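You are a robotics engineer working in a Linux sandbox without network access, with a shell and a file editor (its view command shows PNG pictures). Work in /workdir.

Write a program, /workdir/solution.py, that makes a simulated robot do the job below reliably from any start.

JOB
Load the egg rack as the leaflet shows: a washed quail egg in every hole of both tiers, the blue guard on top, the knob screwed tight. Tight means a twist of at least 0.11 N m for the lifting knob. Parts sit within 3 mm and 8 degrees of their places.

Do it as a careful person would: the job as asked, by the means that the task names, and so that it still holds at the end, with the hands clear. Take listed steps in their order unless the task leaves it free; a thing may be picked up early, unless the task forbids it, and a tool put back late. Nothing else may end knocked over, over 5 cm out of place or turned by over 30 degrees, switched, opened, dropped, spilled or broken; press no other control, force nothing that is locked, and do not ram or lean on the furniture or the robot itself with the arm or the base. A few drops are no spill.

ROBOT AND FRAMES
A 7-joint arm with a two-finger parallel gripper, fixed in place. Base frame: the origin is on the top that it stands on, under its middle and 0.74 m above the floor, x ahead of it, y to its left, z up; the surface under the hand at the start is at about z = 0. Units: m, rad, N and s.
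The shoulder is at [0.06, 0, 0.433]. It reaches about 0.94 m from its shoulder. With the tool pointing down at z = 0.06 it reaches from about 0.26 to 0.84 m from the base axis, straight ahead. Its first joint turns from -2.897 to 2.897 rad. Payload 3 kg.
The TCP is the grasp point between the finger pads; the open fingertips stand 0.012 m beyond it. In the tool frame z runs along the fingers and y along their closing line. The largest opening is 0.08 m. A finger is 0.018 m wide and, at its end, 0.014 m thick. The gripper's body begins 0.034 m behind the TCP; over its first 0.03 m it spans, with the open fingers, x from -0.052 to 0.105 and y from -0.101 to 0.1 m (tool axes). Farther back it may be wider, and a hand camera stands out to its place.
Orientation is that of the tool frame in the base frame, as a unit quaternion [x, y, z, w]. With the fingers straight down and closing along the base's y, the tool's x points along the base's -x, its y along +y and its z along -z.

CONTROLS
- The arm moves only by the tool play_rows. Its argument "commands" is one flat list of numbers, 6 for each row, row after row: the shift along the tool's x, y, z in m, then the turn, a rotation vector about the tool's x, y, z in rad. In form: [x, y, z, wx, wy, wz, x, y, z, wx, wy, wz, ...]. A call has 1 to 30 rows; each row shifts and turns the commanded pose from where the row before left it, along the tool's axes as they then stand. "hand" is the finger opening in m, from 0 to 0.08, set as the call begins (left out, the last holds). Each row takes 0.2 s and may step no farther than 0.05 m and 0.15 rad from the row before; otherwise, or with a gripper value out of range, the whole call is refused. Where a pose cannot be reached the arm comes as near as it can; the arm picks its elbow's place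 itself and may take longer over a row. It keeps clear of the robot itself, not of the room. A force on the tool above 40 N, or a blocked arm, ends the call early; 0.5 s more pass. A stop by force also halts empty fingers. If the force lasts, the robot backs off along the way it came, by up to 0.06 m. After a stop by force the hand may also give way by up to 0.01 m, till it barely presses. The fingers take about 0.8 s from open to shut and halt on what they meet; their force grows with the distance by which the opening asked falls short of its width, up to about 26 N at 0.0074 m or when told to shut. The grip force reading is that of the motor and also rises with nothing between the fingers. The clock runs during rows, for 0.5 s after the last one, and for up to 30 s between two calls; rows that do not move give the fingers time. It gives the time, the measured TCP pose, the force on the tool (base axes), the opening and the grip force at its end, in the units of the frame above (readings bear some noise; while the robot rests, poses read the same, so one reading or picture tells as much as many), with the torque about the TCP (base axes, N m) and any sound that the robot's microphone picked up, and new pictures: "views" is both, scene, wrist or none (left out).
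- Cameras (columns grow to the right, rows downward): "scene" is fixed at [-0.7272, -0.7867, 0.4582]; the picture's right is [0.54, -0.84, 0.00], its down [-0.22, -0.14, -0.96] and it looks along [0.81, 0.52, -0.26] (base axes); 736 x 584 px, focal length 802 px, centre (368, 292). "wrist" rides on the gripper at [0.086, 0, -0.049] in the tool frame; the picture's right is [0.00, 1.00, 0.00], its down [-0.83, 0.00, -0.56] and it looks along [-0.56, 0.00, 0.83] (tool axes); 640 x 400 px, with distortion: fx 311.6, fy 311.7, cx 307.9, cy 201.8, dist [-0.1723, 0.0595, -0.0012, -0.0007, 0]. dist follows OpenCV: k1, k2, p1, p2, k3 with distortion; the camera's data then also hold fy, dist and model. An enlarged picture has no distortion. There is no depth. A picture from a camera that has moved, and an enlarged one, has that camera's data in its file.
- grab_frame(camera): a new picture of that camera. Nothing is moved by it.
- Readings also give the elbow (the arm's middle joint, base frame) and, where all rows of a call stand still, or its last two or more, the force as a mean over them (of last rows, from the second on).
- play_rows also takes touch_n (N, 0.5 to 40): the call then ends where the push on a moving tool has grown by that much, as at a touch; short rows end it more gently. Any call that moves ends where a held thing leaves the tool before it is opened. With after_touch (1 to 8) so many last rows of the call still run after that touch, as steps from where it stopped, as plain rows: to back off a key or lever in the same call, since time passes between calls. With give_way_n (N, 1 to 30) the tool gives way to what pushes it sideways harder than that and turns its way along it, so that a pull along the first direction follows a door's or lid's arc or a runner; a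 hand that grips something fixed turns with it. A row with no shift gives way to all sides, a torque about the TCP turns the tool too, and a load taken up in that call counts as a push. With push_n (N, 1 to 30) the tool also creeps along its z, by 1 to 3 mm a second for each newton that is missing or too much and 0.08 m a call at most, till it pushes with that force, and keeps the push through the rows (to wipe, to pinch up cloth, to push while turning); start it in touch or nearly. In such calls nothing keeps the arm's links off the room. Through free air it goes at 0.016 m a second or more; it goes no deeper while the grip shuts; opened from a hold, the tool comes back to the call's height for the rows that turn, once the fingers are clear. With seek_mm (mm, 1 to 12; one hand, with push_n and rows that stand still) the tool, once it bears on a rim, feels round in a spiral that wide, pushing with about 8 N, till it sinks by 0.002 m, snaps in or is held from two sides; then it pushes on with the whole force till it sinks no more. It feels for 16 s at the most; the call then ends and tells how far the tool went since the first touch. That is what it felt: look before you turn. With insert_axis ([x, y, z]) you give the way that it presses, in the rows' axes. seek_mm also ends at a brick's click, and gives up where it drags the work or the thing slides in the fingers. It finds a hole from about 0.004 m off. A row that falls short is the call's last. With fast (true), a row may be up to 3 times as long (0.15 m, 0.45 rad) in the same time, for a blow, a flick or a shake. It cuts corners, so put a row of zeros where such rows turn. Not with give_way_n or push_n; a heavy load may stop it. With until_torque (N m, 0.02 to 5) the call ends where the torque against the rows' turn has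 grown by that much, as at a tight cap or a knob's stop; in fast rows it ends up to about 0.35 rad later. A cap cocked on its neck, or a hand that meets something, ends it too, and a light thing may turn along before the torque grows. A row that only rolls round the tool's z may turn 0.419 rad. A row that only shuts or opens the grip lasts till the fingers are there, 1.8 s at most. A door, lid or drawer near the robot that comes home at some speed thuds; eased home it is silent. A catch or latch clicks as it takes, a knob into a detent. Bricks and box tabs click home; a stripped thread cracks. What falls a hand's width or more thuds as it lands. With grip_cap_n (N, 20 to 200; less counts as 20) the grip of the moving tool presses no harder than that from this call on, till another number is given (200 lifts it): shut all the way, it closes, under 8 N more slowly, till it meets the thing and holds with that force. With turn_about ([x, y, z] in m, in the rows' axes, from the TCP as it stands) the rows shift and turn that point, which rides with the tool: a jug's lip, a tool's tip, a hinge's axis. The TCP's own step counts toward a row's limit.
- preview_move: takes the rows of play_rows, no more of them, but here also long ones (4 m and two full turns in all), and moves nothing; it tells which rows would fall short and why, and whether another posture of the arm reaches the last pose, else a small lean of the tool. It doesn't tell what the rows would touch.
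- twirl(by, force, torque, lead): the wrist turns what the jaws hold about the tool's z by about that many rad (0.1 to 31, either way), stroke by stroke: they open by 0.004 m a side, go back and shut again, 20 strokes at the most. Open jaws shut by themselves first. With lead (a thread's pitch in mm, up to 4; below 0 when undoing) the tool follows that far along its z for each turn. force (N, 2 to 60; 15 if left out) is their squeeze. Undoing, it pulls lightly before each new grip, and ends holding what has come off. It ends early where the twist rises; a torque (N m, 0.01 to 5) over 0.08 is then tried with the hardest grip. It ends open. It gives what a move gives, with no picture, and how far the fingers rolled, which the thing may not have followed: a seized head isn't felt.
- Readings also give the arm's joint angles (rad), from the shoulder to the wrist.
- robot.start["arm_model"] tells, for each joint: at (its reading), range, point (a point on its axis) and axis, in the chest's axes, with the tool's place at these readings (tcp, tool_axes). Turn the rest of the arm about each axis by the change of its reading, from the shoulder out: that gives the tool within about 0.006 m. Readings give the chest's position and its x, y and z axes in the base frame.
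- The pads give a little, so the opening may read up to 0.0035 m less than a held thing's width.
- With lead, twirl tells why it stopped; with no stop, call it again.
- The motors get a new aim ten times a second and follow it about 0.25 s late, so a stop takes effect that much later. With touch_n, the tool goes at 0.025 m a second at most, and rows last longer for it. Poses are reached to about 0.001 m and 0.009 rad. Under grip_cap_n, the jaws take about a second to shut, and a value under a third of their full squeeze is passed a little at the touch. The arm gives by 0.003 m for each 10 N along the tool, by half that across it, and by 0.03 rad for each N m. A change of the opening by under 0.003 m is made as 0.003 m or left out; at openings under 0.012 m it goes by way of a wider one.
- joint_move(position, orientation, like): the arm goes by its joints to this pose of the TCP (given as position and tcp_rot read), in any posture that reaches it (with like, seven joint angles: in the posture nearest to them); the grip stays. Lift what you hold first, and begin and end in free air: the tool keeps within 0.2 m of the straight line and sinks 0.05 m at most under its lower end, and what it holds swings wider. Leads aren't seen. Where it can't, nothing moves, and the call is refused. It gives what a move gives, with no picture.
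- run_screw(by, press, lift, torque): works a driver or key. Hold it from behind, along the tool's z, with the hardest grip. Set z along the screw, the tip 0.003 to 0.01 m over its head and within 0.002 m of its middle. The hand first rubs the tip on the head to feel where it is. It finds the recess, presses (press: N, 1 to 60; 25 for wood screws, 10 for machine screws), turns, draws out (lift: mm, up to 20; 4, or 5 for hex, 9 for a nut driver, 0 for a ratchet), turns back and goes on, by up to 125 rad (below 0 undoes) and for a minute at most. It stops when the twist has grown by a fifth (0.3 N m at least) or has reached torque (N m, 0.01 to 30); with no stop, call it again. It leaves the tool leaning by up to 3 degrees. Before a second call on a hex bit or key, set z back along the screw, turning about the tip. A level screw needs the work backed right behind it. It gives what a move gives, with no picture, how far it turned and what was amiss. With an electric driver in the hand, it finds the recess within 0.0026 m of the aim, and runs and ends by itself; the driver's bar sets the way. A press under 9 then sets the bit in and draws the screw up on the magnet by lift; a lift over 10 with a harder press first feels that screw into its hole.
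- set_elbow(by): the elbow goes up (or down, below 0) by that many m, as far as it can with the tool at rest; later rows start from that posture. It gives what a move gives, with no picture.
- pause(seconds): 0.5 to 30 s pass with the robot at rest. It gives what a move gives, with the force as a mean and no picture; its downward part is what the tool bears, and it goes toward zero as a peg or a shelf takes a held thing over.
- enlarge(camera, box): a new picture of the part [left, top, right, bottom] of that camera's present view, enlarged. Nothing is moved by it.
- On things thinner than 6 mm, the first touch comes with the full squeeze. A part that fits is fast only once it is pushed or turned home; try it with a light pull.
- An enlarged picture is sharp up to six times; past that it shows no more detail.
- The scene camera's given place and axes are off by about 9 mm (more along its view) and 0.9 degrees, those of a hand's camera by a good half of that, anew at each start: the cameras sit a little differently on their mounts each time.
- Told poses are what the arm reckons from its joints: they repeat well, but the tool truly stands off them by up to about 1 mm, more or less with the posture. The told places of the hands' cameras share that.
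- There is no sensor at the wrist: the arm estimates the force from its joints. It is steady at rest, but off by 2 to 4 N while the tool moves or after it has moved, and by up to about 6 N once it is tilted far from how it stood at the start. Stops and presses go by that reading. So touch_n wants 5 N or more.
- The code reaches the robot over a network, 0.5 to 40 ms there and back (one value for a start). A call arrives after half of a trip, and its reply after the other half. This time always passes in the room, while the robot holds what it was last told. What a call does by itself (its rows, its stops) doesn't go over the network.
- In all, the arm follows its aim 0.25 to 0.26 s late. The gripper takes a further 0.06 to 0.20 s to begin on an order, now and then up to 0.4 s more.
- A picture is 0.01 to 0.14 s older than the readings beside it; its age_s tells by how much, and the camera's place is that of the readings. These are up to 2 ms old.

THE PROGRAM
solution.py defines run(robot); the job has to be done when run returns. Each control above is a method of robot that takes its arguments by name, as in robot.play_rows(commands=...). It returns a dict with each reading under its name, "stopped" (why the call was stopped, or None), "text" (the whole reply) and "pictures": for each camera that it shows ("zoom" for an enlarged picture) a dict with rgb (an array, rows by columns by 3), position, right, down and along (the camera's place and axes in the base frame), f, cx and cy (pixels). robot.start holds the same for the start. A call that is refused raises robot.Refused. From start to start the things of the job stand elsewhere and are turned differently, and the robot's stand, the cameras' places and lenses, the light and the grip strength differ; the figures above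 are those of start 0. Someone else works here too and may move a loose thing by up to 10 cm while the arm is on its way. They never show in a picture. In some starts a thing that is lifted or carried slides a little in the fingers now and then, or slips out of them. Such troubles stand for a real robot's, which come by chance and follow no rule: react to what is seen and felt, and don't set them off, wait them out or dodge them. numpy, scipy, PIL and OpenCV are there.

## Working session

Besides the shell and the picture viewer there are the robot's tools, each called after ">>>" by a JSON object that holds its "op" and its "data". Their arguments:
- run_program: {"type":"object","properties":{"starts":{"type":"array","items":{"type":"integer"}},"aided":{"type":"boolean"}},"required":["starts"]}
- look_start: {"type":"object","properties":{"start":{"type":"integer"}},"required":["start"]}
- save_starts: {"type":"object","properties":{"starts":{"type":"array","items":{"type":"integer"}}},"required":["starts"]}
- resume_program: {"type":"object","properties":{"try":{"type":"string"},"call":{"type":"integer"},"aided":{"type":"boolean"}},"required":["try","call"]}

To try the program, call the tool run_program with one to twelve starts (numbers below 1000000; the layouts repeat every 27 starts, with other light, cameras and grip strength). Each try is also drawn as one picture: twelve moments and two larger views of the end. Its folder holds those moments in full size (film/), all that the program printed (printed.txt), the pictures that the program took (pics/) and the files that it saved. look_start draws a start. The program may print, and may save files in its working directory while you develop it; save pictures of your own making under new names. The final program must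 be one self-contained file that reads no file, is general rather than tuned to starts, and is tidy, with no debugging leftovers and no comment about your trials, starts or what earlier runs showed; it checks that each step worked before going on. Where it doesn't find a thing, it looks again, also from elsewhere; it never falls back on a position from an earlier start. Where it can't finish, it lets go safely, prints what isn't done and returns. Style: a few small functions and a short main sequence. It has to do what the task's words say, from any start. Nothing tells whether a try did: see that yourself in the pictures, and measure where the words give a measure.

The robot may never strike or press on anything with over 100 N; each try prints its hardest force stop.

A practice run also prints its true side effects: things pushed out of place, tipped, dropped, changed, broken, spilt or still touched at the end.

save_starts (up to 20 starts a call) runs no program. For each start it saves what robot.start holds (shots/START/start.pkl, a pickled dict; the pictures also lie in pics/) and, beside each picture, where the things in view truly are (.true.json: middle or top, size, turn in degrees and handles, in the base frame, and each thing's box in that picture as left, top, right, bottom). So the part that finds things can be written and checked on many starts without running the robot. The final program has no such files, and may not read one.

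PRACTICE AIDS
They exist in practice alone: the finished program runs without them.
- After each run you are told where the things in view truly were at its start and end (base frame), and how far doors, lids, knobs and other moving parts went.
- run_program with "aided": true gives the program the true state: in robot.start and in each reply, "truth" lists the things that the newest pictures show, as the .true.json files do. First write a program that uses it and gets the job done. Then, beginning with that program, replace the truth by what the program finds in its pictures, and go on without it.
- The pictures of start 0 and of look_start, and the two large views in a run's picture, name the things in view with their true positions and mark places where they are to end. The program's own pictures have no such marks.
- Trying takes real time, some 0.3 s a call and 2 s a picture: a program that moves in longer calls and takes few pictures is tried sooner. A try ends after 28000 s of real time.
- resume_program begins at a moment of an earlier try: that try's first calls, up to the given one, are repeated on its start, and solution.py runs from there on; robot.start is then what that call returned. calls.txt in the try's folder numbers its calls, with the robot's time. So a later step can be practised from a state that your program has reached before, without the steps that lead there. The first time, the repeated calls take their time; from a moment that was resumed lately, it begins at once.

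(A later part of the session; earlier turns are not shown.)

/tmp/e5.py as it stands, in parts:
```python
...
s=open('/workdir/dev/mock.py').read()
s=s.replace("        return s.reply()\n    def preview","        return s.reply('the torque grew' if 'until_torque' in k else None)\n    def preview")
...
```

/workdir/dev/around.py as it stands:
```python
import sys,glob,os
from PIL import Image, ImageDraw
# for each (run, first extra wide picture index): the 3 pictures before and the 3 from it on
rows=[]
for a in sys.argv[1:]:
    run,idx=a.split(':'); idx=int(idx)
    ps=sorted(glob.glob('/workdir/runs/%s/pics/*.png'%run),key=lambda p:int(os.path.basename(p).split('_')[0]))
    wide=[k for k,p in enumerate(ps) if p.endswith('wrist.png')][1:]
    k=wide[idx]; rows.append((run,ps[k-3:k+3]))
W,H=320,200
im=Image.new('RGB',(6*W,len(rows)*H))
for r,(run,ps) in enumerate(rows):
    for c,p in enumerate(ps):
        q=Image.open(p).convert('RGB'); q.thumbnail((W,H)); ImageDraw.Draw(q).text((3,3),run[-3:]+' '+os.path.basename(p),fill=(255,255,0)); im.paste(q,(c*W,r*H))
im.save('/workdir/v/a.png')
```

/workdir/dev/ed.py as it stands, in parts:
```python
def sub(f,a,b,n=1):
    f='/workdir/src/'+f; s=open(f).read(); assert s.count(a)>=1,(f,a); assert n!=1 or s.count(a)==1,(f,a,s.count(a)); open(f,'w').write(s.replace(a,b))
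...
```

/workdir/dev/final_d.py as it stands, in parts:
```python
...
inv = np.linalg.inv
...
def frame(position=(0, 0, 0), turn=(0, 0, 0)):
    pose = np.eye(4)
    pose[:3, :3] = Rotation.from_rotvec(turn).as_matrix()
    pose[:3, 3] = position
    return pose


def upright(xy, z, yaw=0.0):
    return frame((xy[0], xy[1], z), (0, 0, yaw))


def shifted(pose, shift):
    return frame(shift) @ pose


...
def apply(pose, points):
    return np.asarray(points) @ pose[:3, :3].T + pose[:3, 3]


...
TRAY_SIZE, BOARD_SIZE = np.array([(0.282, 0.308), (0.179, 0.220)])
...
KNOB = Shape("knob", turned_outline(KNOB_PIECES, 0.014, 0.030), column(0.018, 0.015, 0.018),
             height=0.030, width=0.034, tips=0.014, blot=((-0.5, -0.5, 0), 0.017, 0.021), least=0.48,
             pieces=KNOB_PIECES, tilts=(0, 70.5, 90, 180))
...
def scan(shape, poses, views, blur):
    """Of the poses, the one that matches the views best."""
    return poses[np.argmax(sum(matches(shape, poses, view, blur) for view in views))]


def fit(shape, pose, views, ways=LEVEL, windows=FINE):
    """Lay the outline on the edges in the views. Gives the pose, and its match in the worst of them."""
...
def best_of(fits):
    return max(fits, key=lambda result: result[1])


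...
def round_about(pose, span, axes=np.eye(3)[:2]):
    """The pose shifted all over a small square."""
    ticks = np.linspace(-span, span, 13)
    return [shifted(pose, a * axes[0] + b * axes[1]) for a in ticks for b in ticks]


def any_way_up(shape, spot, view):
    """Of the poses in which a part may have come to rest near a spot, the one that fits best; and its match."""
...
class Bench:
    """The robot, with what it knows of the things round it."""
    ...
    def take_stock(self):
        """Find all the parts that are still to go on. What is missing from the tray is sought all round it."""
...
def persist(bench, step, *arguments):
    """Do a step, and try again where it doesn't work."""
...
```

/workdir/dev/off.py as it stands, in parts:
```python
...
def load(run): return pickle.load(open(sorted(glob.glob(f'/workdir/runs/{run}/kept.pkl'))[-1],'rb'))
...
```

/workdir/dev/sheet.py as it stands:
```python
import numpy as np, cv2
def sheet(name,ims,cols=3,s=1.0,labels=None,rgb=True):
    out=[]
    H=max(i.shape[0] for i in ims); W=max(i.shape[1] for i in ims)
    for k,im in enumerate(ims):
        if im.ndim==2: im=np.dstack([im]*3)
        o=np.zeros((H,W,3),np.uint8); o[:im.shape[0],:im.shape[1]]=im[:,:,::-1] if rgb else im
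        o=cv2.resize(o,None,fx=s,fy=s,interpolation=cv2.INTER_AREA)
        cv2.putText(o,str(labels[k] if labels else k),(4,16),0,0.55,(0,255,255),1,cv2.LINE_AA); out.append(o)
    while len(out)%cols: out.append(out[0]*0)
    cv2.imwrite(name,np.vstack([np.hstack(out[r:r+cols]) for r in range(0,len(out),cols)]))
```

```bash
cd /workdir && head -c 700 shots/11/pics/000_scene.true.json; echo; cat dev/off.py; cat > dev/knob362.py <<'E'
import json,glob,os,numpy as np
from PIL import Image
src=open('/workdir/dev/final_d.py').read(); exec(src)
class V(View):
    def __init__(s,name):
        d=json.load(open(name+'.json')); s.rgb=np.asarray(Image.open(name+'.png').convert('RGB')).astype(np.float32)
        s.focal=np.array([d['f'],d.get('fy',d['f'])]); s.centre=np.array([d['cx'],d['cy']])-0.5; s.lens=np.array(d.get('dist',np.zeros(5)))
        s.camera=frame(d['position'],Rotation.from_matrix(np.column_stack([d[k] for k in('right','down','along')])).as_rotvec())
        s.free=np.zeros(s.rgb.shape[:2],np.uint8); s.free[3:-3,3:-3]=1
P='/workdir/runs/076_start362/pics/'
for n in sorted(int(os.path.basename(p).split('_')[0]) for p in glob.glob(P+'*_zoom.png')):
    if n not in (681,704,733,760) and not 722<n<733: continue
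    v=V(P+'%03d_zoom'%n)
    ray=v.camera[:3,:3]@np.r_[(np.array(v.rgb.shape[1::-1])/2-v.centre)/v.focal,1]
    out=[]
    for z in (0,0.01):
        m=v.camera[:3,3]+ray*(z+0.015-v.camera[2,3])/ray[2]
        g=upright(m,z)
        pose,match=best_of(fit(KNOB,scan(KNOB,round_about(shifted(g,d),0.006),[v],0.0005),[v]) for d in [np.r_[a,b,0] for a in(-.008,0,.008) for b in(-.008,0,.008)])
        p2,m2=any_way_up(KNOB,np.r_[pose[:2,3],z],v)
        out.append('z=%.2f xy=%s match %.2f | any way %.2f tilt %d'%(z,np.round(pose[:2,3],4),match,m2,np.degrees(np.arccos(p2[2,2]))))
    print(n,*out,sep='\n   ')
E
python3 dev/knob362.py
```

```text
{"time_s": 0.0, "things": [{"name": "egg rack foot", "centre": [0.339, -0.141, 0.067], "size": [0.14, 0.14, 0.134], "yaw": -33.0, "tilt": 0, "foot_top_z": [0.0, 0.134], "box": [299, 240, 407, 353]}, {"name": "egg tier", "centre": [0.134, -0.2, 0.027], "size": [0.131, 0.133, 0.033], "yaw": -141.0, "tilt": 0, "foot_top_z": [0.01, 0.043], "box": [457, 232, 555, 309]}, {"name": "washed quail egg", "centre": [0.454, 0.151, 0.03], "size": [0.027, 0.027, 0.034], "yaw": -135.0, "tilt": 0, "foot_top_z": [0.013, 0.047], "box": [228, 502, 254, 530]}, {"name": "washed quail egg", "centre": [0.417, 0.114, 0.03], "size": [0.027, 0.027, 0.034], "yaw": -45.0, "tilt": 0, "foot_top_z": [0.013, 0.047], "box": 
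import sys,pickle,time,json,glob; sys.path.insert(0,'/workdir/dev')
from sheet import sheet
for f in sorted(glob.glob('/workdir/src/[a-z]_*.py')): exec(compile(open(f).read(),f,'exec'))
np.set_printoptions(precision=2,suppress=True,linewidth=160)
def log(*a): print(' '.join(map(fmt,a)))
def mark(*a): pass
SH={s.name:s for s in (TIER,GUARD,SPACER,KNOB,EGG,TRAY,BOARD,LEAFLET)}
def tool(p,q): return frame(p,Rotation.from_quat(q).as_rotvec())
def overlay(view,things,s=1,mask=False):
    im=cv2.resize(np.clip(view.rgb,0,255).astype(np.uint8),None,fx=s,fy=s,interpolation=cv2.INTER_CUBIC)
    if mask: im[cv2.resize(view.free,None,fx=s,fy=s)==0,1]=160
    for sh,pose in things:
        for u in view.strokes(sh,pose)[1]: cv2.circle(im,tuple((((u+.5)*s-.5)*16).astype(int)),14,(0,255,0) if sh.name in('spacer',) else (255,0,0),-1,cv2.LINE_AA,4)
    return im
def load(run): return pickle.load(open(sorted(glob.glob(f'/workdir/runs/{run}/kept.pkl'))[-1],'rb'))
def view_of(k,err=None):
    v=View(dict(k['picture'],rgb=cv2.imdecode(k['picture']['rgb'],-1)),type('A',(),dict(pose=k['tool'],opening=k['opening'],joints=k.get('joints'))),k['mount'] if err is None else err)
    v.free=cv2.imdecode(k['free'],-1); return v
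def shape_of(k,name): return rack_shape([Thing(SH[n],p) for n,p in k['mounted']]) if name=='rack' else SH[name]
class Fake:
    def __init__(s,start): s.start=start
681
   z=0.00 xy=[ 0.0507 -0.4656] match 0.50 | any way 0.62 tilt 89
   z=0.01 xy=[ 0.0493 -0.4612] match 0.74 | any way 0.73 tilt 0
704
   z=0.00 xy=[ 0.0499 -0.4652] match 0.49 | any way 0.61 tilt 89
   z=0.01 xy=[ 0.0494 -0.4605] match 0.71 | any way 0.69 tilt 0
727
   z=0.00 xy=[ 0.053  -0.4658] match 0.52 | any way 0.67 tilt 89
   z=0.01 xy=[ 0.0493 -0.4629] match 0.74 | any way 0.74 tilt 0
733
   z=0.00 xy=[ 0.0695 -0.4728] match 0.30 | any way 0.41 tilt 89
   z=0.01 xy=[ 0.0679 -0.4753] match 0.30 | any way 0.69 tilt 0
760
   z=0.00 xy=[ 0.0531 -0.466 ] match 0.52 | any way 0.65 tilt 89
   z=0.01 xy=[ 0.0497 -0.4627] match 0.78 | any way 0.72 tilt 0
```

```bash
cd /workdir && cat > dev/edge.py <<'E'
import re,glob,numpy as np,collections
out=collections.defaultdict(list)
for f in sorted(glob.glob('/workdir/runs/0[4-7]*_start*/log.txt')):
    st=int(f.split('start')[1].split('/')[0]); tray=None; seen=set()
    for l in open(f):
        g=re.match(r' *(\d+) +(scenery|stock) ([a-z ]+?) (?:[\d.]+ )?\((\S+) (\S+) (\S+) y(\S+)',l)
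        if not g: continue
        p=np.array([float(g[4]),float(g[5])]); a=np.radians(float(g[7]))
        if g[2]=='scenery' and g[3]=='tray': tray=(p,np.array([[np.cos(a),np.sin(a)],[-np.sin(a),np.cos(a)]]))
        if g[2]=='stock' and g[3] in('knob','spacer') and tray and g[3] not in seen:
            seen.add(g[3]); d=np.min(np.array([141,154])-abs(tray[1]@(p-tray[0])))
            out[st%27,g[3]].append((round(d),round(float(g[6]))))
for k in sorted(out):
    if min(d for d,z in out[k])<15: print(k,out[k])
E
python3 dev/edge.py; grep -n "def ground" -A6 src/e_cell.py; grep -n "def take_stock" -A24 src/e_cell.py; grep -n "def sight(" -A34 src/e_cell.py
```

```text
(5, 'knob') [(14, 10), (14, 10), (13, 10)]
(11, 'knob') [(4, 10), (3, 10), (4, 10)]
(15, 'spacer') [(12, 10)]
(22, 'spacer') [(11, 10)]
(25, 'spacer') [(11, 10), (10, 10), (10, 10), (9, 10)]
181:    def ground(self, part, others):
182-        """The height of what a part lies on: the top, the tray, or a disc."""
183-        on_tray = np.all(abs(apply(inv(self.scenery[0].pose), part.pose[:3, 3])[:2]) < TRAY_SIZE / 2)
184-        on_disc = any(disc.shape.period and 0 < apart(disc.pose, part.pose) < disc.shape.radius for disc in others)
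185-        return TRAY_TOP * on_tray + DISC_TOP * on_disc
186-
187-    def measure_rack(self):
158:    def take_stock(self):
159-        """Find all the parts that are still to go on. What is missing from the tray is sought all round it."""
160-        tray, board, _, wall = (thing.pose for thing in self.scenery)
161-        views = [self.overview(pose[:3, 3]) for pose in (tray, self.rack.pose, board)]
162-        barred, found = [(apply(wall, (20, 0, 0))[:2], 20), (STAND.mean(0), 0.22)], []
163-        for shape, count in Counter(self.wanted).items():
164-            besides = [thing for thing in [self.rack, *found] if not (shape.tilts and thing.shape.period)]
165-            if shape is EGG:
166-                found += find(shape, views, board[:3, 3], 0.2, count=count, besides=besides)
167-                continue
168-            try:
169-                found += find(shape, views, tray[:3, 3], 0.2, count=count, besides=besides, taken=barred)
170-            except Lost:
171-                views += self.fan()
172-                found += find(shape, views, tray[:3, 3], 0.45, count=count, besides=besides, taken=barred)
173-        for thing in (thing for thing in found if thing.shape is not EGG):
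174-            thing.pose[2, 3] = self.ground(thing, found)
175-            thing.pose = fit(thing.shape, thing.pose, views, windows=(0.007, 0.005, 0.004, 0.003))[0]
176-        self.loose, self.stocked = found, True
177-        for thing in found: #DBG
178-            log('stock', thing.shape.name, thing.pose) #DBG
179-            mark(views, thing) #DBG
180-
181-    def ground(self, part, others):
182-        """The height of what a part lies on: the top, the tray, or a disc."""
211:    def sight(self, thing):
212-        """Measure a thing that stands in front of the camera. Gives how far it is from where it was thought."""
213-        view, shape, was = self.picture(thing, 0.025), thing.shape, thing.middle()
214-        spot, guesses = np.r_[was[:2], shape.underside(thing.pose)], [thing.pose]
215-        for pose in search(shape, [view], was, 0.014, 0.001, 1, [yaw_of(thing.pose)] if thing is self.rack else None):
216-            spot[:2], turn = pose[:2, 3], wrapped(yaw_of(pose) - yaw_of(thing.pose), shape.period or 1e-9)
217-            guesses.append(nudged(thing.pose, np.r_[spot[:2] - was[:2], 0, turn * UP]))
218-        ways = LEVEL[:2] if thing is self.rack and not self.mounted else LEVEL
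219-        pose, match = best_of(fit(shape, scan(shape, round_about(guess, 0.006), [view], 0.0005), [view], ways)
220-                              for guess in guesses)
221-        if shape.tilts:
222-            pose, match = best_of([(pose, match + 0.05), any_way_up(shape, spot, view)])
223-        elif shape in (TIER, GUARD) and match < 0.75:
224-            pose, match = best_of([(pose, match + 0.05), propped_up(shape, pose, view)])
225-        elif thing is self.rack and self.mounted and match < 0.75:
226-            turned = scan(shape, [pose @ frame(turn=yaw * DEG * UP) for yaw in range(-30, 30, 2)], [view], 0.0007)
227-            pose, match = best_of([(pose, match + 0.02), fit(shape, turned, [view])])
228-        log('sight', shape.name, pose, 'match', match, 'moved', apart(pose, thing.pose) * 1000) #DBG
229-        mark([view], Thing(shape, pose)) #DBG
230-        if match < (0.6 if shape.tilts else FAIR_MATCH):
231-            return np.inf
232-        if thing.skin:
233-            followed, score = follow_speckles(thing.skin, view, pose)
234-            if score > SAME_SPECKLES and matches(EGG, [followed], view)[0] > match - 0.04:
235-                pose = followed
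236-        elif shape is EGG:
237-            thing.skin = skin_of(view, pose)
238-        thing.pose = pose
239-        return np.linalg.norm(thing.middle() - was)
240-
241-    def measure_held(self):
242-        """See how the part lies in the fingers: it may have slid along the pads, or swung round them."""
243-        shape, guess = self.held.shape, self.arm.pose @ self.held.pose
244-        view = self.picture(Thing(shape, guess), 0.014, masked=False)
245-        along, across = view.tool[:3, [0, 2]].T, view.tool[:3, 1]
```

```bash
cd /workdir && { cat dev/final_d.py; cat <<'E'


_ground = Bench.ground
def ground(self, part, others):
    if part.shape is KNOB:
        print('inside by', (1000 * np.min(TRAY_SIZE / 2 - abs(apply(inv(self.scenery[0].pose), part.pose[:3, 3])[:2]))).round(1), end='; ')
    return _ground(self, part, others)
Bench.ground = ground
def run(robot):
    bench = Bench(robot)
    persist(bench, Bench.get_bearings)
    for bench.attempt in range(3):
        bench.take_stock()
    print()
E
} > solution.py
```

```text
(no output)
```

>>> {"op": "run_program", "data": {"starts": [362,1010,1037,1064,1091,1118,1145,1172], "aided": true}}

```text
start 362: the program ran to its end; ended at 113 s after 78 calls; force stops 0; side effects: none; picture: runs/087_start362/film.png
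truly, at the start (base frame, m): egg rack foot middle [0.339, -0.14, 0.067], turned -33.0 degrees; egg tier middle [0.134, -0.2, 0.027], turned -141.0 degrees; washed quail egg middle [0.454, 0.151, 0.03], turned -135.0 degrees; washed quail egg middle [0.417, 0.114, 0.03], turned -45.0 degrees; washed quail egg middle [0.381, 0.078, 0.03], turned 45.0 degrees; washed quail egg middle [0.344, 0.041, 0.03], turned 135.0 degrees; washed quail egg middle [0.491, 0.114, 0.03], turned -135.0 degrees; washed quail egg middle [0.454, 0.078, 0.03], turned -45.0 degrees; egg tier middle [0.01, -0.301, 0.027], turned -141.0 degrees; washed quail egg middle [0.417, 0.041, 0.03], turned 45.0 degrees; washed quail egg middle [0.38, 0.004, 0.03], turned 135.0 degrees; washed quail egg middle [0.527, 0.078, 0.03], turned -135.0 degrees; washed quail egg middle [0.491, 0.041, 0.03], turned -45.0 degrees; washed quail egg middle [0.454, 0.004, 0.03], turned 45.0 degrees; washed quail egg middle [0.417, -0.032, 0.03], turned 135.0 degrees; orange spacer middle [0.125, -0.352, 0.018], turned 159.0 degrees
truly, at the end (base frame, m): egg rack foot middle [0.339, -0.14, 0.067], turned -33.0 degrees; egg tier middle [0.134, -0.2, 0.027], turned -141.0 degrees; washed quail egg middle [0.454, 0.151, 0.03], turned -135.0 degrees; washed quail egg middle [0.417, 0.114, 0.03], turned -45.0 degrees; washed quail egg middle [0.381, 0.078, 0.03], turned 45.0 degrees; washed quail egg middle [0.344, 0.041, 0.03], turned 135.0 degrees; washed quail egg middle [0.491, 0.114, 0.03], turned -135.0 degrees; washed quail egg middle [0.454, 0.078, 0.03], turned -45.0 degrees; egg tier middle [0.01, -0.301, 0.027], turned -141.0 degrees; washed quail egg middle [0.417, 0.041, 0.03], turned 45.0 degrees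; washed quail egg middle [0.38, 0.004, 0.03], turned 135.0 degrees; washed quail egg middle [0.527, 0.078, 0.03], turned -135.0 degrees; washed quail egg middle [0.491, 0.041, 0.03], turned -45.0 degrees; washed quail egg middle [0.454, 0.004, 0.03], turned 45.0 degrees; washed quail egg middle [0.417, -0.032, 0.03], turned 135.0 degrees; orange spacer middle [0.125, -0.352, 0.018], turned 159.0 degrees
inside by -0.2; inside by -1.5; inside by -1.5;

start 1010: the program ran to its end; ended at 115 s after 78 calls; force stops 0; side effects: none; picture: runs/087_start1010/film.png
truly, at the start (base frame, m): egg rack foot middle [0.339, -0.141, 0.067], turned -33.0 degrees; egg tier middle [0.134, -0.2, 0.027], turned -141.0 degrees; washed quail egg middle [0.454, 0.151, 0.03], turned -135.0 degrees; washed quail egg middle [0.417, 0.114, 0.03], turned -45.0 degrees; washed quail egg middle [0.381, 0.078, 0.03], turned 45.0 degrees; washed quail egg middle [0.344, 0.041, 0.03], turned 135.0 degrees; washed quail egg middle [0.491, 0.114, 0.03], turned -135.0 degrees; washed quail egg middle [0.454, 0.078, 0.03], turned -45.0 degrees; egg tier middle [0.01, -0.301, 0.027], turned -141.0 degrees; washed quail egg middle [0.417, 0.041, 0.03], turned 45.0 degrees; washed quail egg middle [0.38, 0.004, 0.03], turned 135.0 degrees; washed quail egg middle [0.527, 0.078, 0.03], turned -135.0 degrees; washed quail egg middle [0.491, 0.041, 0.03], turned -45.0 degrees; washed quail egg middle [0.454, 0.004, 0.03], turned 45.0 degrees; washed quail egg middle [0.417, -0.033, 0.03], turned 135.0 degrees; orange spacer middle [0.125, -0.352, 0.018], turned 159.0 degrees
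truly, at the end (base frame, m): egg rack foot middle [0.339, -0.141, 0.067], turned -33.0 degrees; egg tier middle [0.134, -0.2, 0.027], turned -141.0 degrees; washed quail egg middle [0.454, 0.151, 0.03], turned -135.0 degrees; washed quail egg middle [0.417, 0.114, 0.03], turned -45.0 degrees; washed quail egg middle [0.381, 0.078, 0.03], turned 45.0 degrees; washed quail egg middle [0.344, 0.041, 0.03], turned 135.0 degrees; washed quail egg middle [0.491, 0.114, 0.03], turned -135.0 degrees; washed quail egg middle [0.454, 0.078, 0.03], turned -45.0 degrees; egg tier middle [0.01, -0.301, 0.027], turned -141.0 degrees; washed quail egg middle [0.417, 0.041, 0.03], turned 45.0 degrees; washed quail egg middle [0.38, 0.004, 0.03], turned 135.0 degrees; washed quail egg middle [0.527, 0.078, 0.03], turned -135.0 degrees; washed quail egg middle [0.491, 0.041, 0.03], turned -45.0 degrees; washed quail egg middle [0.454, 0.004, 0.03], turned 45.0 degrees; washed quail egg middle [0.417, -0.033, 0.03], turned 135.0 degrees; orange spacer middle [0.125, -0.352, 0.018], turned 159.0 degrees
inside by 5.8; inside by 4.6; inside by 4.6;

start 1037: the program ran to its end; ended at 113 s after 78 calls; force stops 0; side effects: none; picture: runs/087_start1037/film.png
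truly, at the start (base frame, m): egg rack foot middle [0.339, -0.141, 0.067], turned -33.0 degrees; egg tier middle [0.134, -0.2, 0.027], turned -141.0 degrees; washed quail egg middle [0.454, 0.151, 0.03], turned -135.0 degrees; washed quail egg middle [0.417, 0.114, 0.03], turned -45.0 degrees; washed quail egg middle [0.381, 0.078, 0.03], turned 45.0 degrees; washed quail egg middle [0.344, 0.041, 0.03], turned 135.0 degrees; washed quail egg middle [0.491, 0.114, 0.03], turned -135.0 degrees; washed quail egg middle [0.454, 0.078, 0.03], turned -45.0 degrees; egg tier middle [0.01, -0.301, 0.027], turned -141.0 degrees; washed quail egg middle [0.417, 0.041, 0.03], turned 45.0 degrees; washed quail egg middle [0.38, 0.004, 0.03], turned 135.0 degrees; washed quail egg middle [0.527, 0.078, 0.03], turned -135.0 degrees; washed quail egg middle [0.491, 0.041, 0.03], turned -45.0 degrees; washed quail egg middle [0.454, 0.004, 0.03], turned 45.0 degrees; washed quail egg middle [0.417, -0.033, 0.03], turned 135.0 degrees; orange spacer middle [0.125, -0.352, 0.018], turned 159.0 degrees
truly, at the end (base frame, m): egg rack foot middle [0.339, -0.141, 0.067], turned -33.0 degrees; egg tier middle [0.134, -0.2, 0.027], turned -141.0 degrees; washed quail egg middle [0.454, 0.151, 0.03], turned -135.0 degrees; washed quail egg middle [0.417, 0.114, 0.03], turned -45.0 degrees; washed quail egg middle [0.381, 0.078, 0.03], turned 45.0 degrees; washed quail egg middle [0.344, 0.041, 0.03], turned 135.0 degrees; washed quail egg middle [0.491, 0.114, 0.03], turned -135.0 degrees; washed quail egg middle [0.454, 0.078, 0.03], turned -45.0 degrees; egg tier middle [0.01, -0.301, 0.027], turned -141.0 degrees; washed quail egg middle [0.417, 0.041, 0.03], turned 45.0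 degrees; washed quail egg middle [0.38, 0.004, 0.03], turned 135.0 degrees; washed quail egg middle [0.527, 0.078, 0.03], turned -135.0 degrees; washed quail egg middle [0.491, 0.041, 0.03], turned -45.0 degrees; washed quail egg middle [0.454, 0.004, 0.03], turned 45.0 degrees; washed quail egg middle [0.417, -0.033, 0.03], turned 135.0 degrees; orange spacer middle [0.125, -0.352, 0.018], turned 159.0 degrees
inside by 7.7; inside by 4.6; inside by 6.2;

start 1064: the program ran to its end; ended at 113 s after 78 calls; force stops 0; side effects: none; picture: runs/087_start1064/film.png
truly, at the start (base frame, m): egg rack foot middle [0.339, -0.141, 0.067], turned -33.0 degrees; egg tier middle [0.134, -0.2, 0.027], turned -141.0 degrees; washed quail egg middle [0.454, 0.151, 0.03], turned -135.0 degrees; washed quail egg middle [0.417, 0.114, 0.03], turned -45.0 degrees; washed quail egg middle [0.381, 0.078, 0.03], turned 45.0 degrees; washed quail egg middle [0.344, 0.041, 0.03], turned 135.0 degrees; washed quail egg middle [0.491, 0.114, 0.03], turned -135.0 degrees; washed quail egg middle [0.454, 0.078, 0.03], turned -45.0 degrees; egg tier middle [0.01, -0.301, 0.027], turned -141.0 degrees; washed quail egg middle [0.417, 0.041, 0.03], turned 45.0 degrees; washed quail egg middle [0.38, 0.004, 0.03], turned 135.0 degrees; washed quail egg middle [0.527, 0.078, 0.03], turned -135.0 degrees; washed quail egg middle [0.491, 0.041, 0.03], turned -45.0 degrees; washed quail egg middle [0.454, 0.004, 0.03], turned 45.0 degrees; washed quail egg middle [0.417, -0.033, 0.03], turned 135.0 degrees; orange spacer middle [0.125, -0.352, 0.018], turned 159.0 degrees
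truly, at the end (base frame, m): egg rack foot middle [0.339, -0.141, 0.067], turned -33.0 degrees; egg tier middle [0.134, -0.2, 0.027], turned -141.0 degrees; washed quail egg middle [0.454, 0.151, 0.03], turned -135.0 degrees; washed quail egg middle [0.417, 0.114, 0.03], turned -45.0 degrees; washed quail egg middle [0.381, 0.078, 0.03], turned 45.0 degrees; washed quail egg middle [0.344, 0.041, 0.03], turned 135.0 degrees; washed quail egg middle [0.491, 0.114, 0.03], turned -135.0 degrees; washed quail egg middle [0.454, 0.078, 0.03], turned -45.0 degrees; egg tier middle [0.01, -0.301, 0.027], turned -141.0 degrees; washed quail egg middle [0.417, 0.041, 0.03], turned 45.0 degrees; washed quail egg middle [0.38, 0.004, 0.03], turned 135.0 degrees; washed quail egg middle [0.527, 0.078, 0.03], turned -135.0 degrees; washed quail egg middle [0.491, 0.041, 0.03], turned -45.0 degrees; washed quail egg middle [0.454, 0.004, 0.03], turned 45.0 degrees; washed quail egg middle [0.417, -0.033, 0.03], turned 135.0 degrees; orange spacer middle [0.125, -0.352, 0.018], turned 159.0 degrees
inside by 4.8; inside by 3.3; inside by 4.8;

start 1091: the program ran to its end; ended at 114 s after 78 calls; force stops 0; side effects: none; picture: runs/087_start1091/film.png
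truly, at the start (base frame, m): egg rack foot middle [0.339, -0.141, 0.067], turned -33.0 degrees; egg tier middle [0.134, -0.2, 0.027], turned -141.0 degrees; washed quail egg middle [0.454, 0.151, 0.03], turned -135.0 degrees; washed quail egg middle [0.417, 0.114, 0.03], turned -45.0 degrees; washed quail egg middle [0.381, 0.078, 0.03], turned 45.0 degrees; washed quail egg middle [0.344, 0.041, 0.03], turned 135.0 degrees; washed quail egg middle [0.491, 0.114, 0.03], turned -135.0 degrees; washed quail egg middle [0.454, 0.078, 0.03], turned -45.0 degrees; egg tier middle [0.01, -0.301, 0.027], turned -141.0 degrees; washed quail egg middle [0.417, 0.041, 0.03], turned 45.0 degrees; washed quail egg middle [0.38, 0.004, 0.03], turned 135.0 degrees; washed quail egg middle [0.527, 0.078, 0.03], turned -135.0 degrees; washed quail egg middle [0.491, 0.041, 0.03], turned -45.0 degrees; washed quail egg middle [0.454, 0.004, 0.03], turned 45.0 degrees; washed quail egg middle [0.417, -0.033, 0.03], turned 135.0 degrees; orange spacer middle [0.125, -0.352, 0.018], turned 159.0 degrees
truly, at the end (base frame, m): egg rack foot middle [0.339, -0.141, 0.067], turned -33.0 degrees; egg tier middle [0.134, -0.2, 0.027], turned -141.0 degrees; washed quail egg middle [0.454, 0.151, 0.03], turned -135.0 degrees; washed quail egg middle [0.417, 0.114, 0.03], turned -45.0 degrees; washed quail egg middle [0.381, 0.078, 0.03], turned 45.0 degrees; washed quail egg middle [0.344, 0.041, 0.03], turned 135.0 degrees; washed quail egg middle [0.491, 0.114, 0.03], turned -135.0 degrees; washed quail egg middle [0.454, 0.078, 0.03], turned -45.0 degrees; egg tier middle [0.01, -0.301, 0.027], turned -141.0 degrees; washed quail egg middle [0.417, 0.041, 0.03], turned 45.0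 degrees; washed quail egg middle [0.38, 0.004, 0.03], turned 135.0 degrees; washed quail egg middle [0.527, 0.078, 0.03], turned -135.0 degrees; washed quail egg middle [0.491, 0.041, 0.03], turned -45.0 degrees; washed quail egg middle [0.454, 0.004, 0.03], turned 45.0 degrees; washed quail egg middle [0.417, -0.033, 0.03], turned 135.0 degrees; orange spacer middle [0.125, -0.352, 0.018], turned 159.0 degrees
inside by 5.9; inside by 4.6; inside by 4.9;

start 1118: the program ran to its end; ended at 113 s after 78 calls; force stops 0; side effects: none; picture: runs/087_start1118/film.png
truly, at the start (base frame, m): egg rack foot middle [0.339, -0.141, 0.067], turned -33.0 degrees; egg tier middle [0.134, -0.2, 0.027], turned -141.0 degrees; washed quail egg middle [0.454, 0.151, 0.03], turned -135.0 degrees; washed quail egg middle [0.417, 0.114, 0.03], turned -45.0 degrees; washed quail egg middle [0.381, 0.078, 0.03], turned 45.0 degrees; washed quail egg middle [0.344, 0.041, 0.03], turned 135.0 degrees; washed quail egg middle [0.491, 0.114, 0.03], turned -135.0 degrees; washed quail egg middle [0.454, 0.078, 0.03], turned -45.0 degrees; egg tier middle [0.01, -0.301, 0.027], turned -141.0 degrees; washed quail egg middle [0.417, 0.041, 0.03], turned 45.0 degrees; washed quail egg middle [0.38, 0.004, 0.03], turned 135.0 degrees; washed quail egg middle [0.527, 0.078, 0.03], turned -135.0 degrees; washed quail egg middle [0.491, 0.041, 0.03], turned -45.0 degrees; washed quail egg middle [0.454, 0.004, 0.03], turned 45.0 degrees; washed quail egg middle [0.417, -0.033, 0.03], turned 135.0 degrees; orange spacer middle [0.125, -0.352, 0.018], turned 159.0 degrees
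truly, at the end (base frame, m): egg rack foot middle [0.339, -0.141, 0.067], turned -33.0 degrees; egg tier middle [0.134, -0.2, 0.027], turned -141.0 degrees; washed quail egg middle [0.454, 0.151, 0.03], turned -135.0 degrees; washed quail egg middle [0.417, 0.114, 0.03], turned -45.0 degrees; washed quail egg middle [0.381, 0.078, 0.03], turned 45.0 degrees; washed quail egg middle [0.344, 0.041, 0.03], turned 135.0 degrees; washed quail egg middle [0.491, 0.114, 0.03], turned -135.0 degrees; washed quail egg middle [0.454, 0.078, 0.03], turned -45.0 degrees; egg tier middle [0.01, -0.301, 0.027], turned -141.0 degrees; washed quail egg middle [0.417, 0.041, 0.03], turned 45.0 degrees; washed quail egg middle [0.38, 0.004, 0.03], turned 135.0 degrees; washed quail egg middle [0.527, 0.078, 0.03], turned -135.0 degrees; washed quail egg middle [0.491, 0.041, 0.03], turned -45.0 degrees; washed quail egg middle [0.454, 0.004, 0.03], turned 45.0 degrees; washed quail egg middle [0.417, -0.033, 0.03], turned 135.0 degrees; orange spacer middle [0.125, -0.352, 0.018], turned 159.0 degrees
inside by 4.8; inside by 4.8; inside by 3.5;

start 1145: the program ran to its end; ended at 115 s after 78 calls; force stops 0; side effects: none; picture: runs/087_start1145/film.png
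truly, at the start (base frame, m): egg rack foot middle [0.339, -0.141, 0.067], turned -33.0 degrees; egg tier middle [0.134, -0.2, 0.027], turned -141.0 degrees; washed quail egg middle [0.454, 0.151, 0.03], turned -135.0 degrees; washed quail egg middle [0.417, 0.114, 0.03], turned -45.0 degrees; washed quail egg middle [0.381, 0.078, 0.03], turned 45.0 degrees; washed quail egg middle [0.344, 0.041, 0.03], turned 135.0 degrees; washed quail egg middle [0.491, 0.114, 0.03], turned -135.0 degrees; washed quail egg middle [0.454, 0.078, 0.03], turned -45.0 degrees; egg tier middle [0.01, -0.301, 0.027], turned -141.0 degrees; washed quail egg middle [0.417, 0.041, 0.03], turned 45.0 degrees; washed quail egg middle [0.38, 0.004, 0.03], turned 135.0 degrees; washed quail egg middle [0.527, 0.078, 0.03], turned -135.0 degrees; washed quail egg middle [0.491, 0.041, 0.03], turned -45.0 degrees; washed quail egg middle [0.454, 0.004, 0.03], turned 45.0 degrees; washed quail egg middle [0.417, -0.033, 0.03], turned 135.0 degrees; orange spacer middle [0.125, -0.352, 0.018], turned 159.0 degrees
truly, at the end (base frame, m): egg rack foot middle [0.339, -0.141, 0.067], turned -33.0 degrees; egg tier middle [0.134, -0.2, 0.027], turned -141.0 degrees; washed quail egg middle [0.454, 0.151, 0.03], turned -135.0 degrees; washed quail egg middle [0.417, 0.114, 0.03], turned -45.0 degrees; washed quail egg middle [0.381, 0.078, 0.03], turned 45.0 degrees; washed quail egg middle [0.344, 0.041, 0.03], turned 135.0 degrees; washed quail egg middle [0.491, 0.114, 0.03], turned -135.0 degrees; washed quail egg middle [0.454, 0.078, 0.03], turned -45.0 degrees; egg tier middle [0.01, -0.301, 0.027], turned -141.0 degrees; washed quail egg middle [0.417, 0.041, 0.03], turned 45.0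 degrees; washed quail egg middle [0.38, 0.004, 0.03], turned 135.0 degrees; washed quail egg middle [0.527, 0.078, 0.03], turned -135.0 degrees; washed quail egg middle [0.491, 0.041, 0.03], turned -45.0 degrees; washed quail egg middle [0.454, 0.004, 0.03], turned 45.0 degrees; washed quail egg middle [0.417, -0.033, 0.03], turned 135.0 degrees; orange spacer middle [0.125, -0.352, 0.018], turned 159.0 degrees
inside by 3.4; inside by 3.4; inside by 3.7;

start 1172: the program ran to its end; ended at 115 s after 79 calls; force stops 0; side effects: none; picture: runs/087_start1172/film.png
truly, at the start (base frame, m): egg rack foot middle [0.339, -0.141, 0.067], turned -33.0 degrees; egg tier middle [0.134, -0.2, 0.027], turned -141.0 degrees; washed quail egg middle [0.454, 0.151, 0.03], turned -135.0 degrees; washed quail egg middle [0.417, 0.114, 0.03], turned -45.0 degrees; washed quail egg middle [0.381, 0.078, 0.03], turned 45.0 degrees; washed quail egg middle [0.344, 0.041, 0.03], turned 135.0 degrees; washed quail egg middle [0.491, 0.114, 0.03], turned -135.0 degrees; washed quail egg middle [0.454, 0.078, 0.03], turned -45.0 degrees; egg tier middle [0.01, -0.301, 0.027], turned -141.0 degrees; washed quail egg middle [0.417, 0.041, 0.03], turned 45.0 degrees; washed quail egg middle [0.38, 0.004, 0.03], turned 135.0 degrees; washed quail egg middle [0.527, 0.078, 0.03], turned -135.0 degrees; washed quail egg middle [0.491, 0.041, 0.03], turned -45.0 degrees; washed quail egg middle [0.454, 0.004, 0.03], turned 45.0 degrees; washed quail egg middle [0.417, -0.033, 0.03], turned 135.0 degrees; orange spacer middle [0.125, -0.352, 0.018], turned 159.0 degrees
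truly, at the end (base frame, m): egg rack foot middle [0.339, -0.141, 0.067], turned -33.0 degrees; egg tier middle [0.134, -0.2, 0.027], turned -141.0 degrees; washed quail egg middle [0.454, 0.151, 0.03], turned -135.0 degrees; washed quail egg middle [0.417, 0.114, 0.03], turned -45.0 degrees; washed quail egg middle [0.381, 0.078, 0.03], turned 45.0 degrees; washed quail egg middle [0.344, 0.041, 0.03], turned 135.0 degrees; washed quail egg middle [0.491, 0.114, 0.03], turned -135.0 degrees; washed quail egg middle [0.454, 0.078, 0.03], turned -45.0 degrees; egg tier middle [0.01, -0.301, 0.027], turned -141.0 degrees; washed quail egg middle [0.417, 0.041, 0.03], turned 45.0 degrees; washed quail egg middle [0.38, 0.004, 0.03], turned 135.0 degrees; washed quail egg middle [0.527, 0.078, 0.03], turned -135.0 degrees; washed quail egg middle [0.491, 0.041, 0.03], turned -45.0 degrees; washed quail egg middle [0.454, 0.004, 0.03], turned 45.0 degrees; washed quail egg middle [0.417, -0.033, 0.03], turned 135.0 degrees; orange spacer middle [0.125, -0.352, 0.018], turned 159.0 degrees
inside by 4.7; inside by 3.1; inside by 3.4;
```

```bash
cd /workdir && python3 - <<'E'
exec(open('/workdir/dev/ed.py').read())
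sub('e_cell.py','''        """The height of what a part lies on: the top, the tray, or a disc."""
        on_tray = np.all(abs(apply(inv(self.scenery[0].pose), part.pose[:3, 3])[:2]) < TRAY_SIZE / 2)
''','''        """The height of what a part lies on: the top, the tray (whose edge it may overhang), or a disc."""
        on_tray = np.all(abs(apply(inv(self.scenery[0].pose), part.pose[:3, 3])[:2]) < TRAY_SIZE / 2 + 0.006)
''')
E
./build.sh final && python3 dev/lint.py && cp solution.py dev/final_e.py && diff dev/final_d.py dev/final_e.py; python3 dev/around.py 075_start350:9 075_start350:12 076_start356:9 076_start356:12 076_start357:11 076_start361:9
for s in 075_start350:76:90 075_start350:405:426 076_start356:76:118 076_start357:56:112 076_start361:72:85; do IFS=: read r a b <<< $s; echo $r; sed -n ${a},${b}p runs/$r/calls.txt | awk '{printf "%s ", substr($4,1,5)}'; echo; done
```

```text
1706 solution.py
unused local pads_outline eye 246
unused local outline_scores score 567
1096,1097c1096,1097
<         """The height of what a part lies on: the top, the tray, or a disc."""
<         on_tray = np.all(abs(apply(inv(self.scenery[0].pose), part.pose[:3, 3])[:2]) < TRAY_SIZE / 2)
---
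>         """The height of what a part lies on: the top, the tray (whose edge it may overhang), or a disc."""
>         on_tray = np.all(abs(apply(inv(self.scenery[0].pose), part.pose[:3, 3])[:2]) < TRAY_SIZE / 2 + 0.006)
075_start350
pause play_ joint joint pause enlar joint pause enlar joint pause grab_ joint pause grab_ 
075_start350
joint joint pause enlar previ play_ play_ play_ play_ joint pause play_ joint pause enlar joint pause enlar joint pause grab_ joint 
076_start356
play_ play_ play_ pause joint joint pause enlar joint pause enlar joint joint pause grab_ joint pause grab_ joint pause grab_ joint joint pause enlar previ play_ play_ play_ play_ pause play_ joint joint pause enlar joint pause enlar joint pause grab_ joint 
076_start357
grab_ joint pause enlar joint pause enlar joint pause enlar pause joint pause grab_ joint joint joint joint pause enlar joint joint pause enlar joint pause enlar joint joint joint pause enlar play_ play_ play_ play_ play_ play_ play_ joint joint joint pause grab_ joint pause enlar joint pause enlar joint pause enlar joint pause grab_ joint 
076_start361
play_ play_ pause joint joint pause enlar joint pause enlar joint pause grab_ joint 
```

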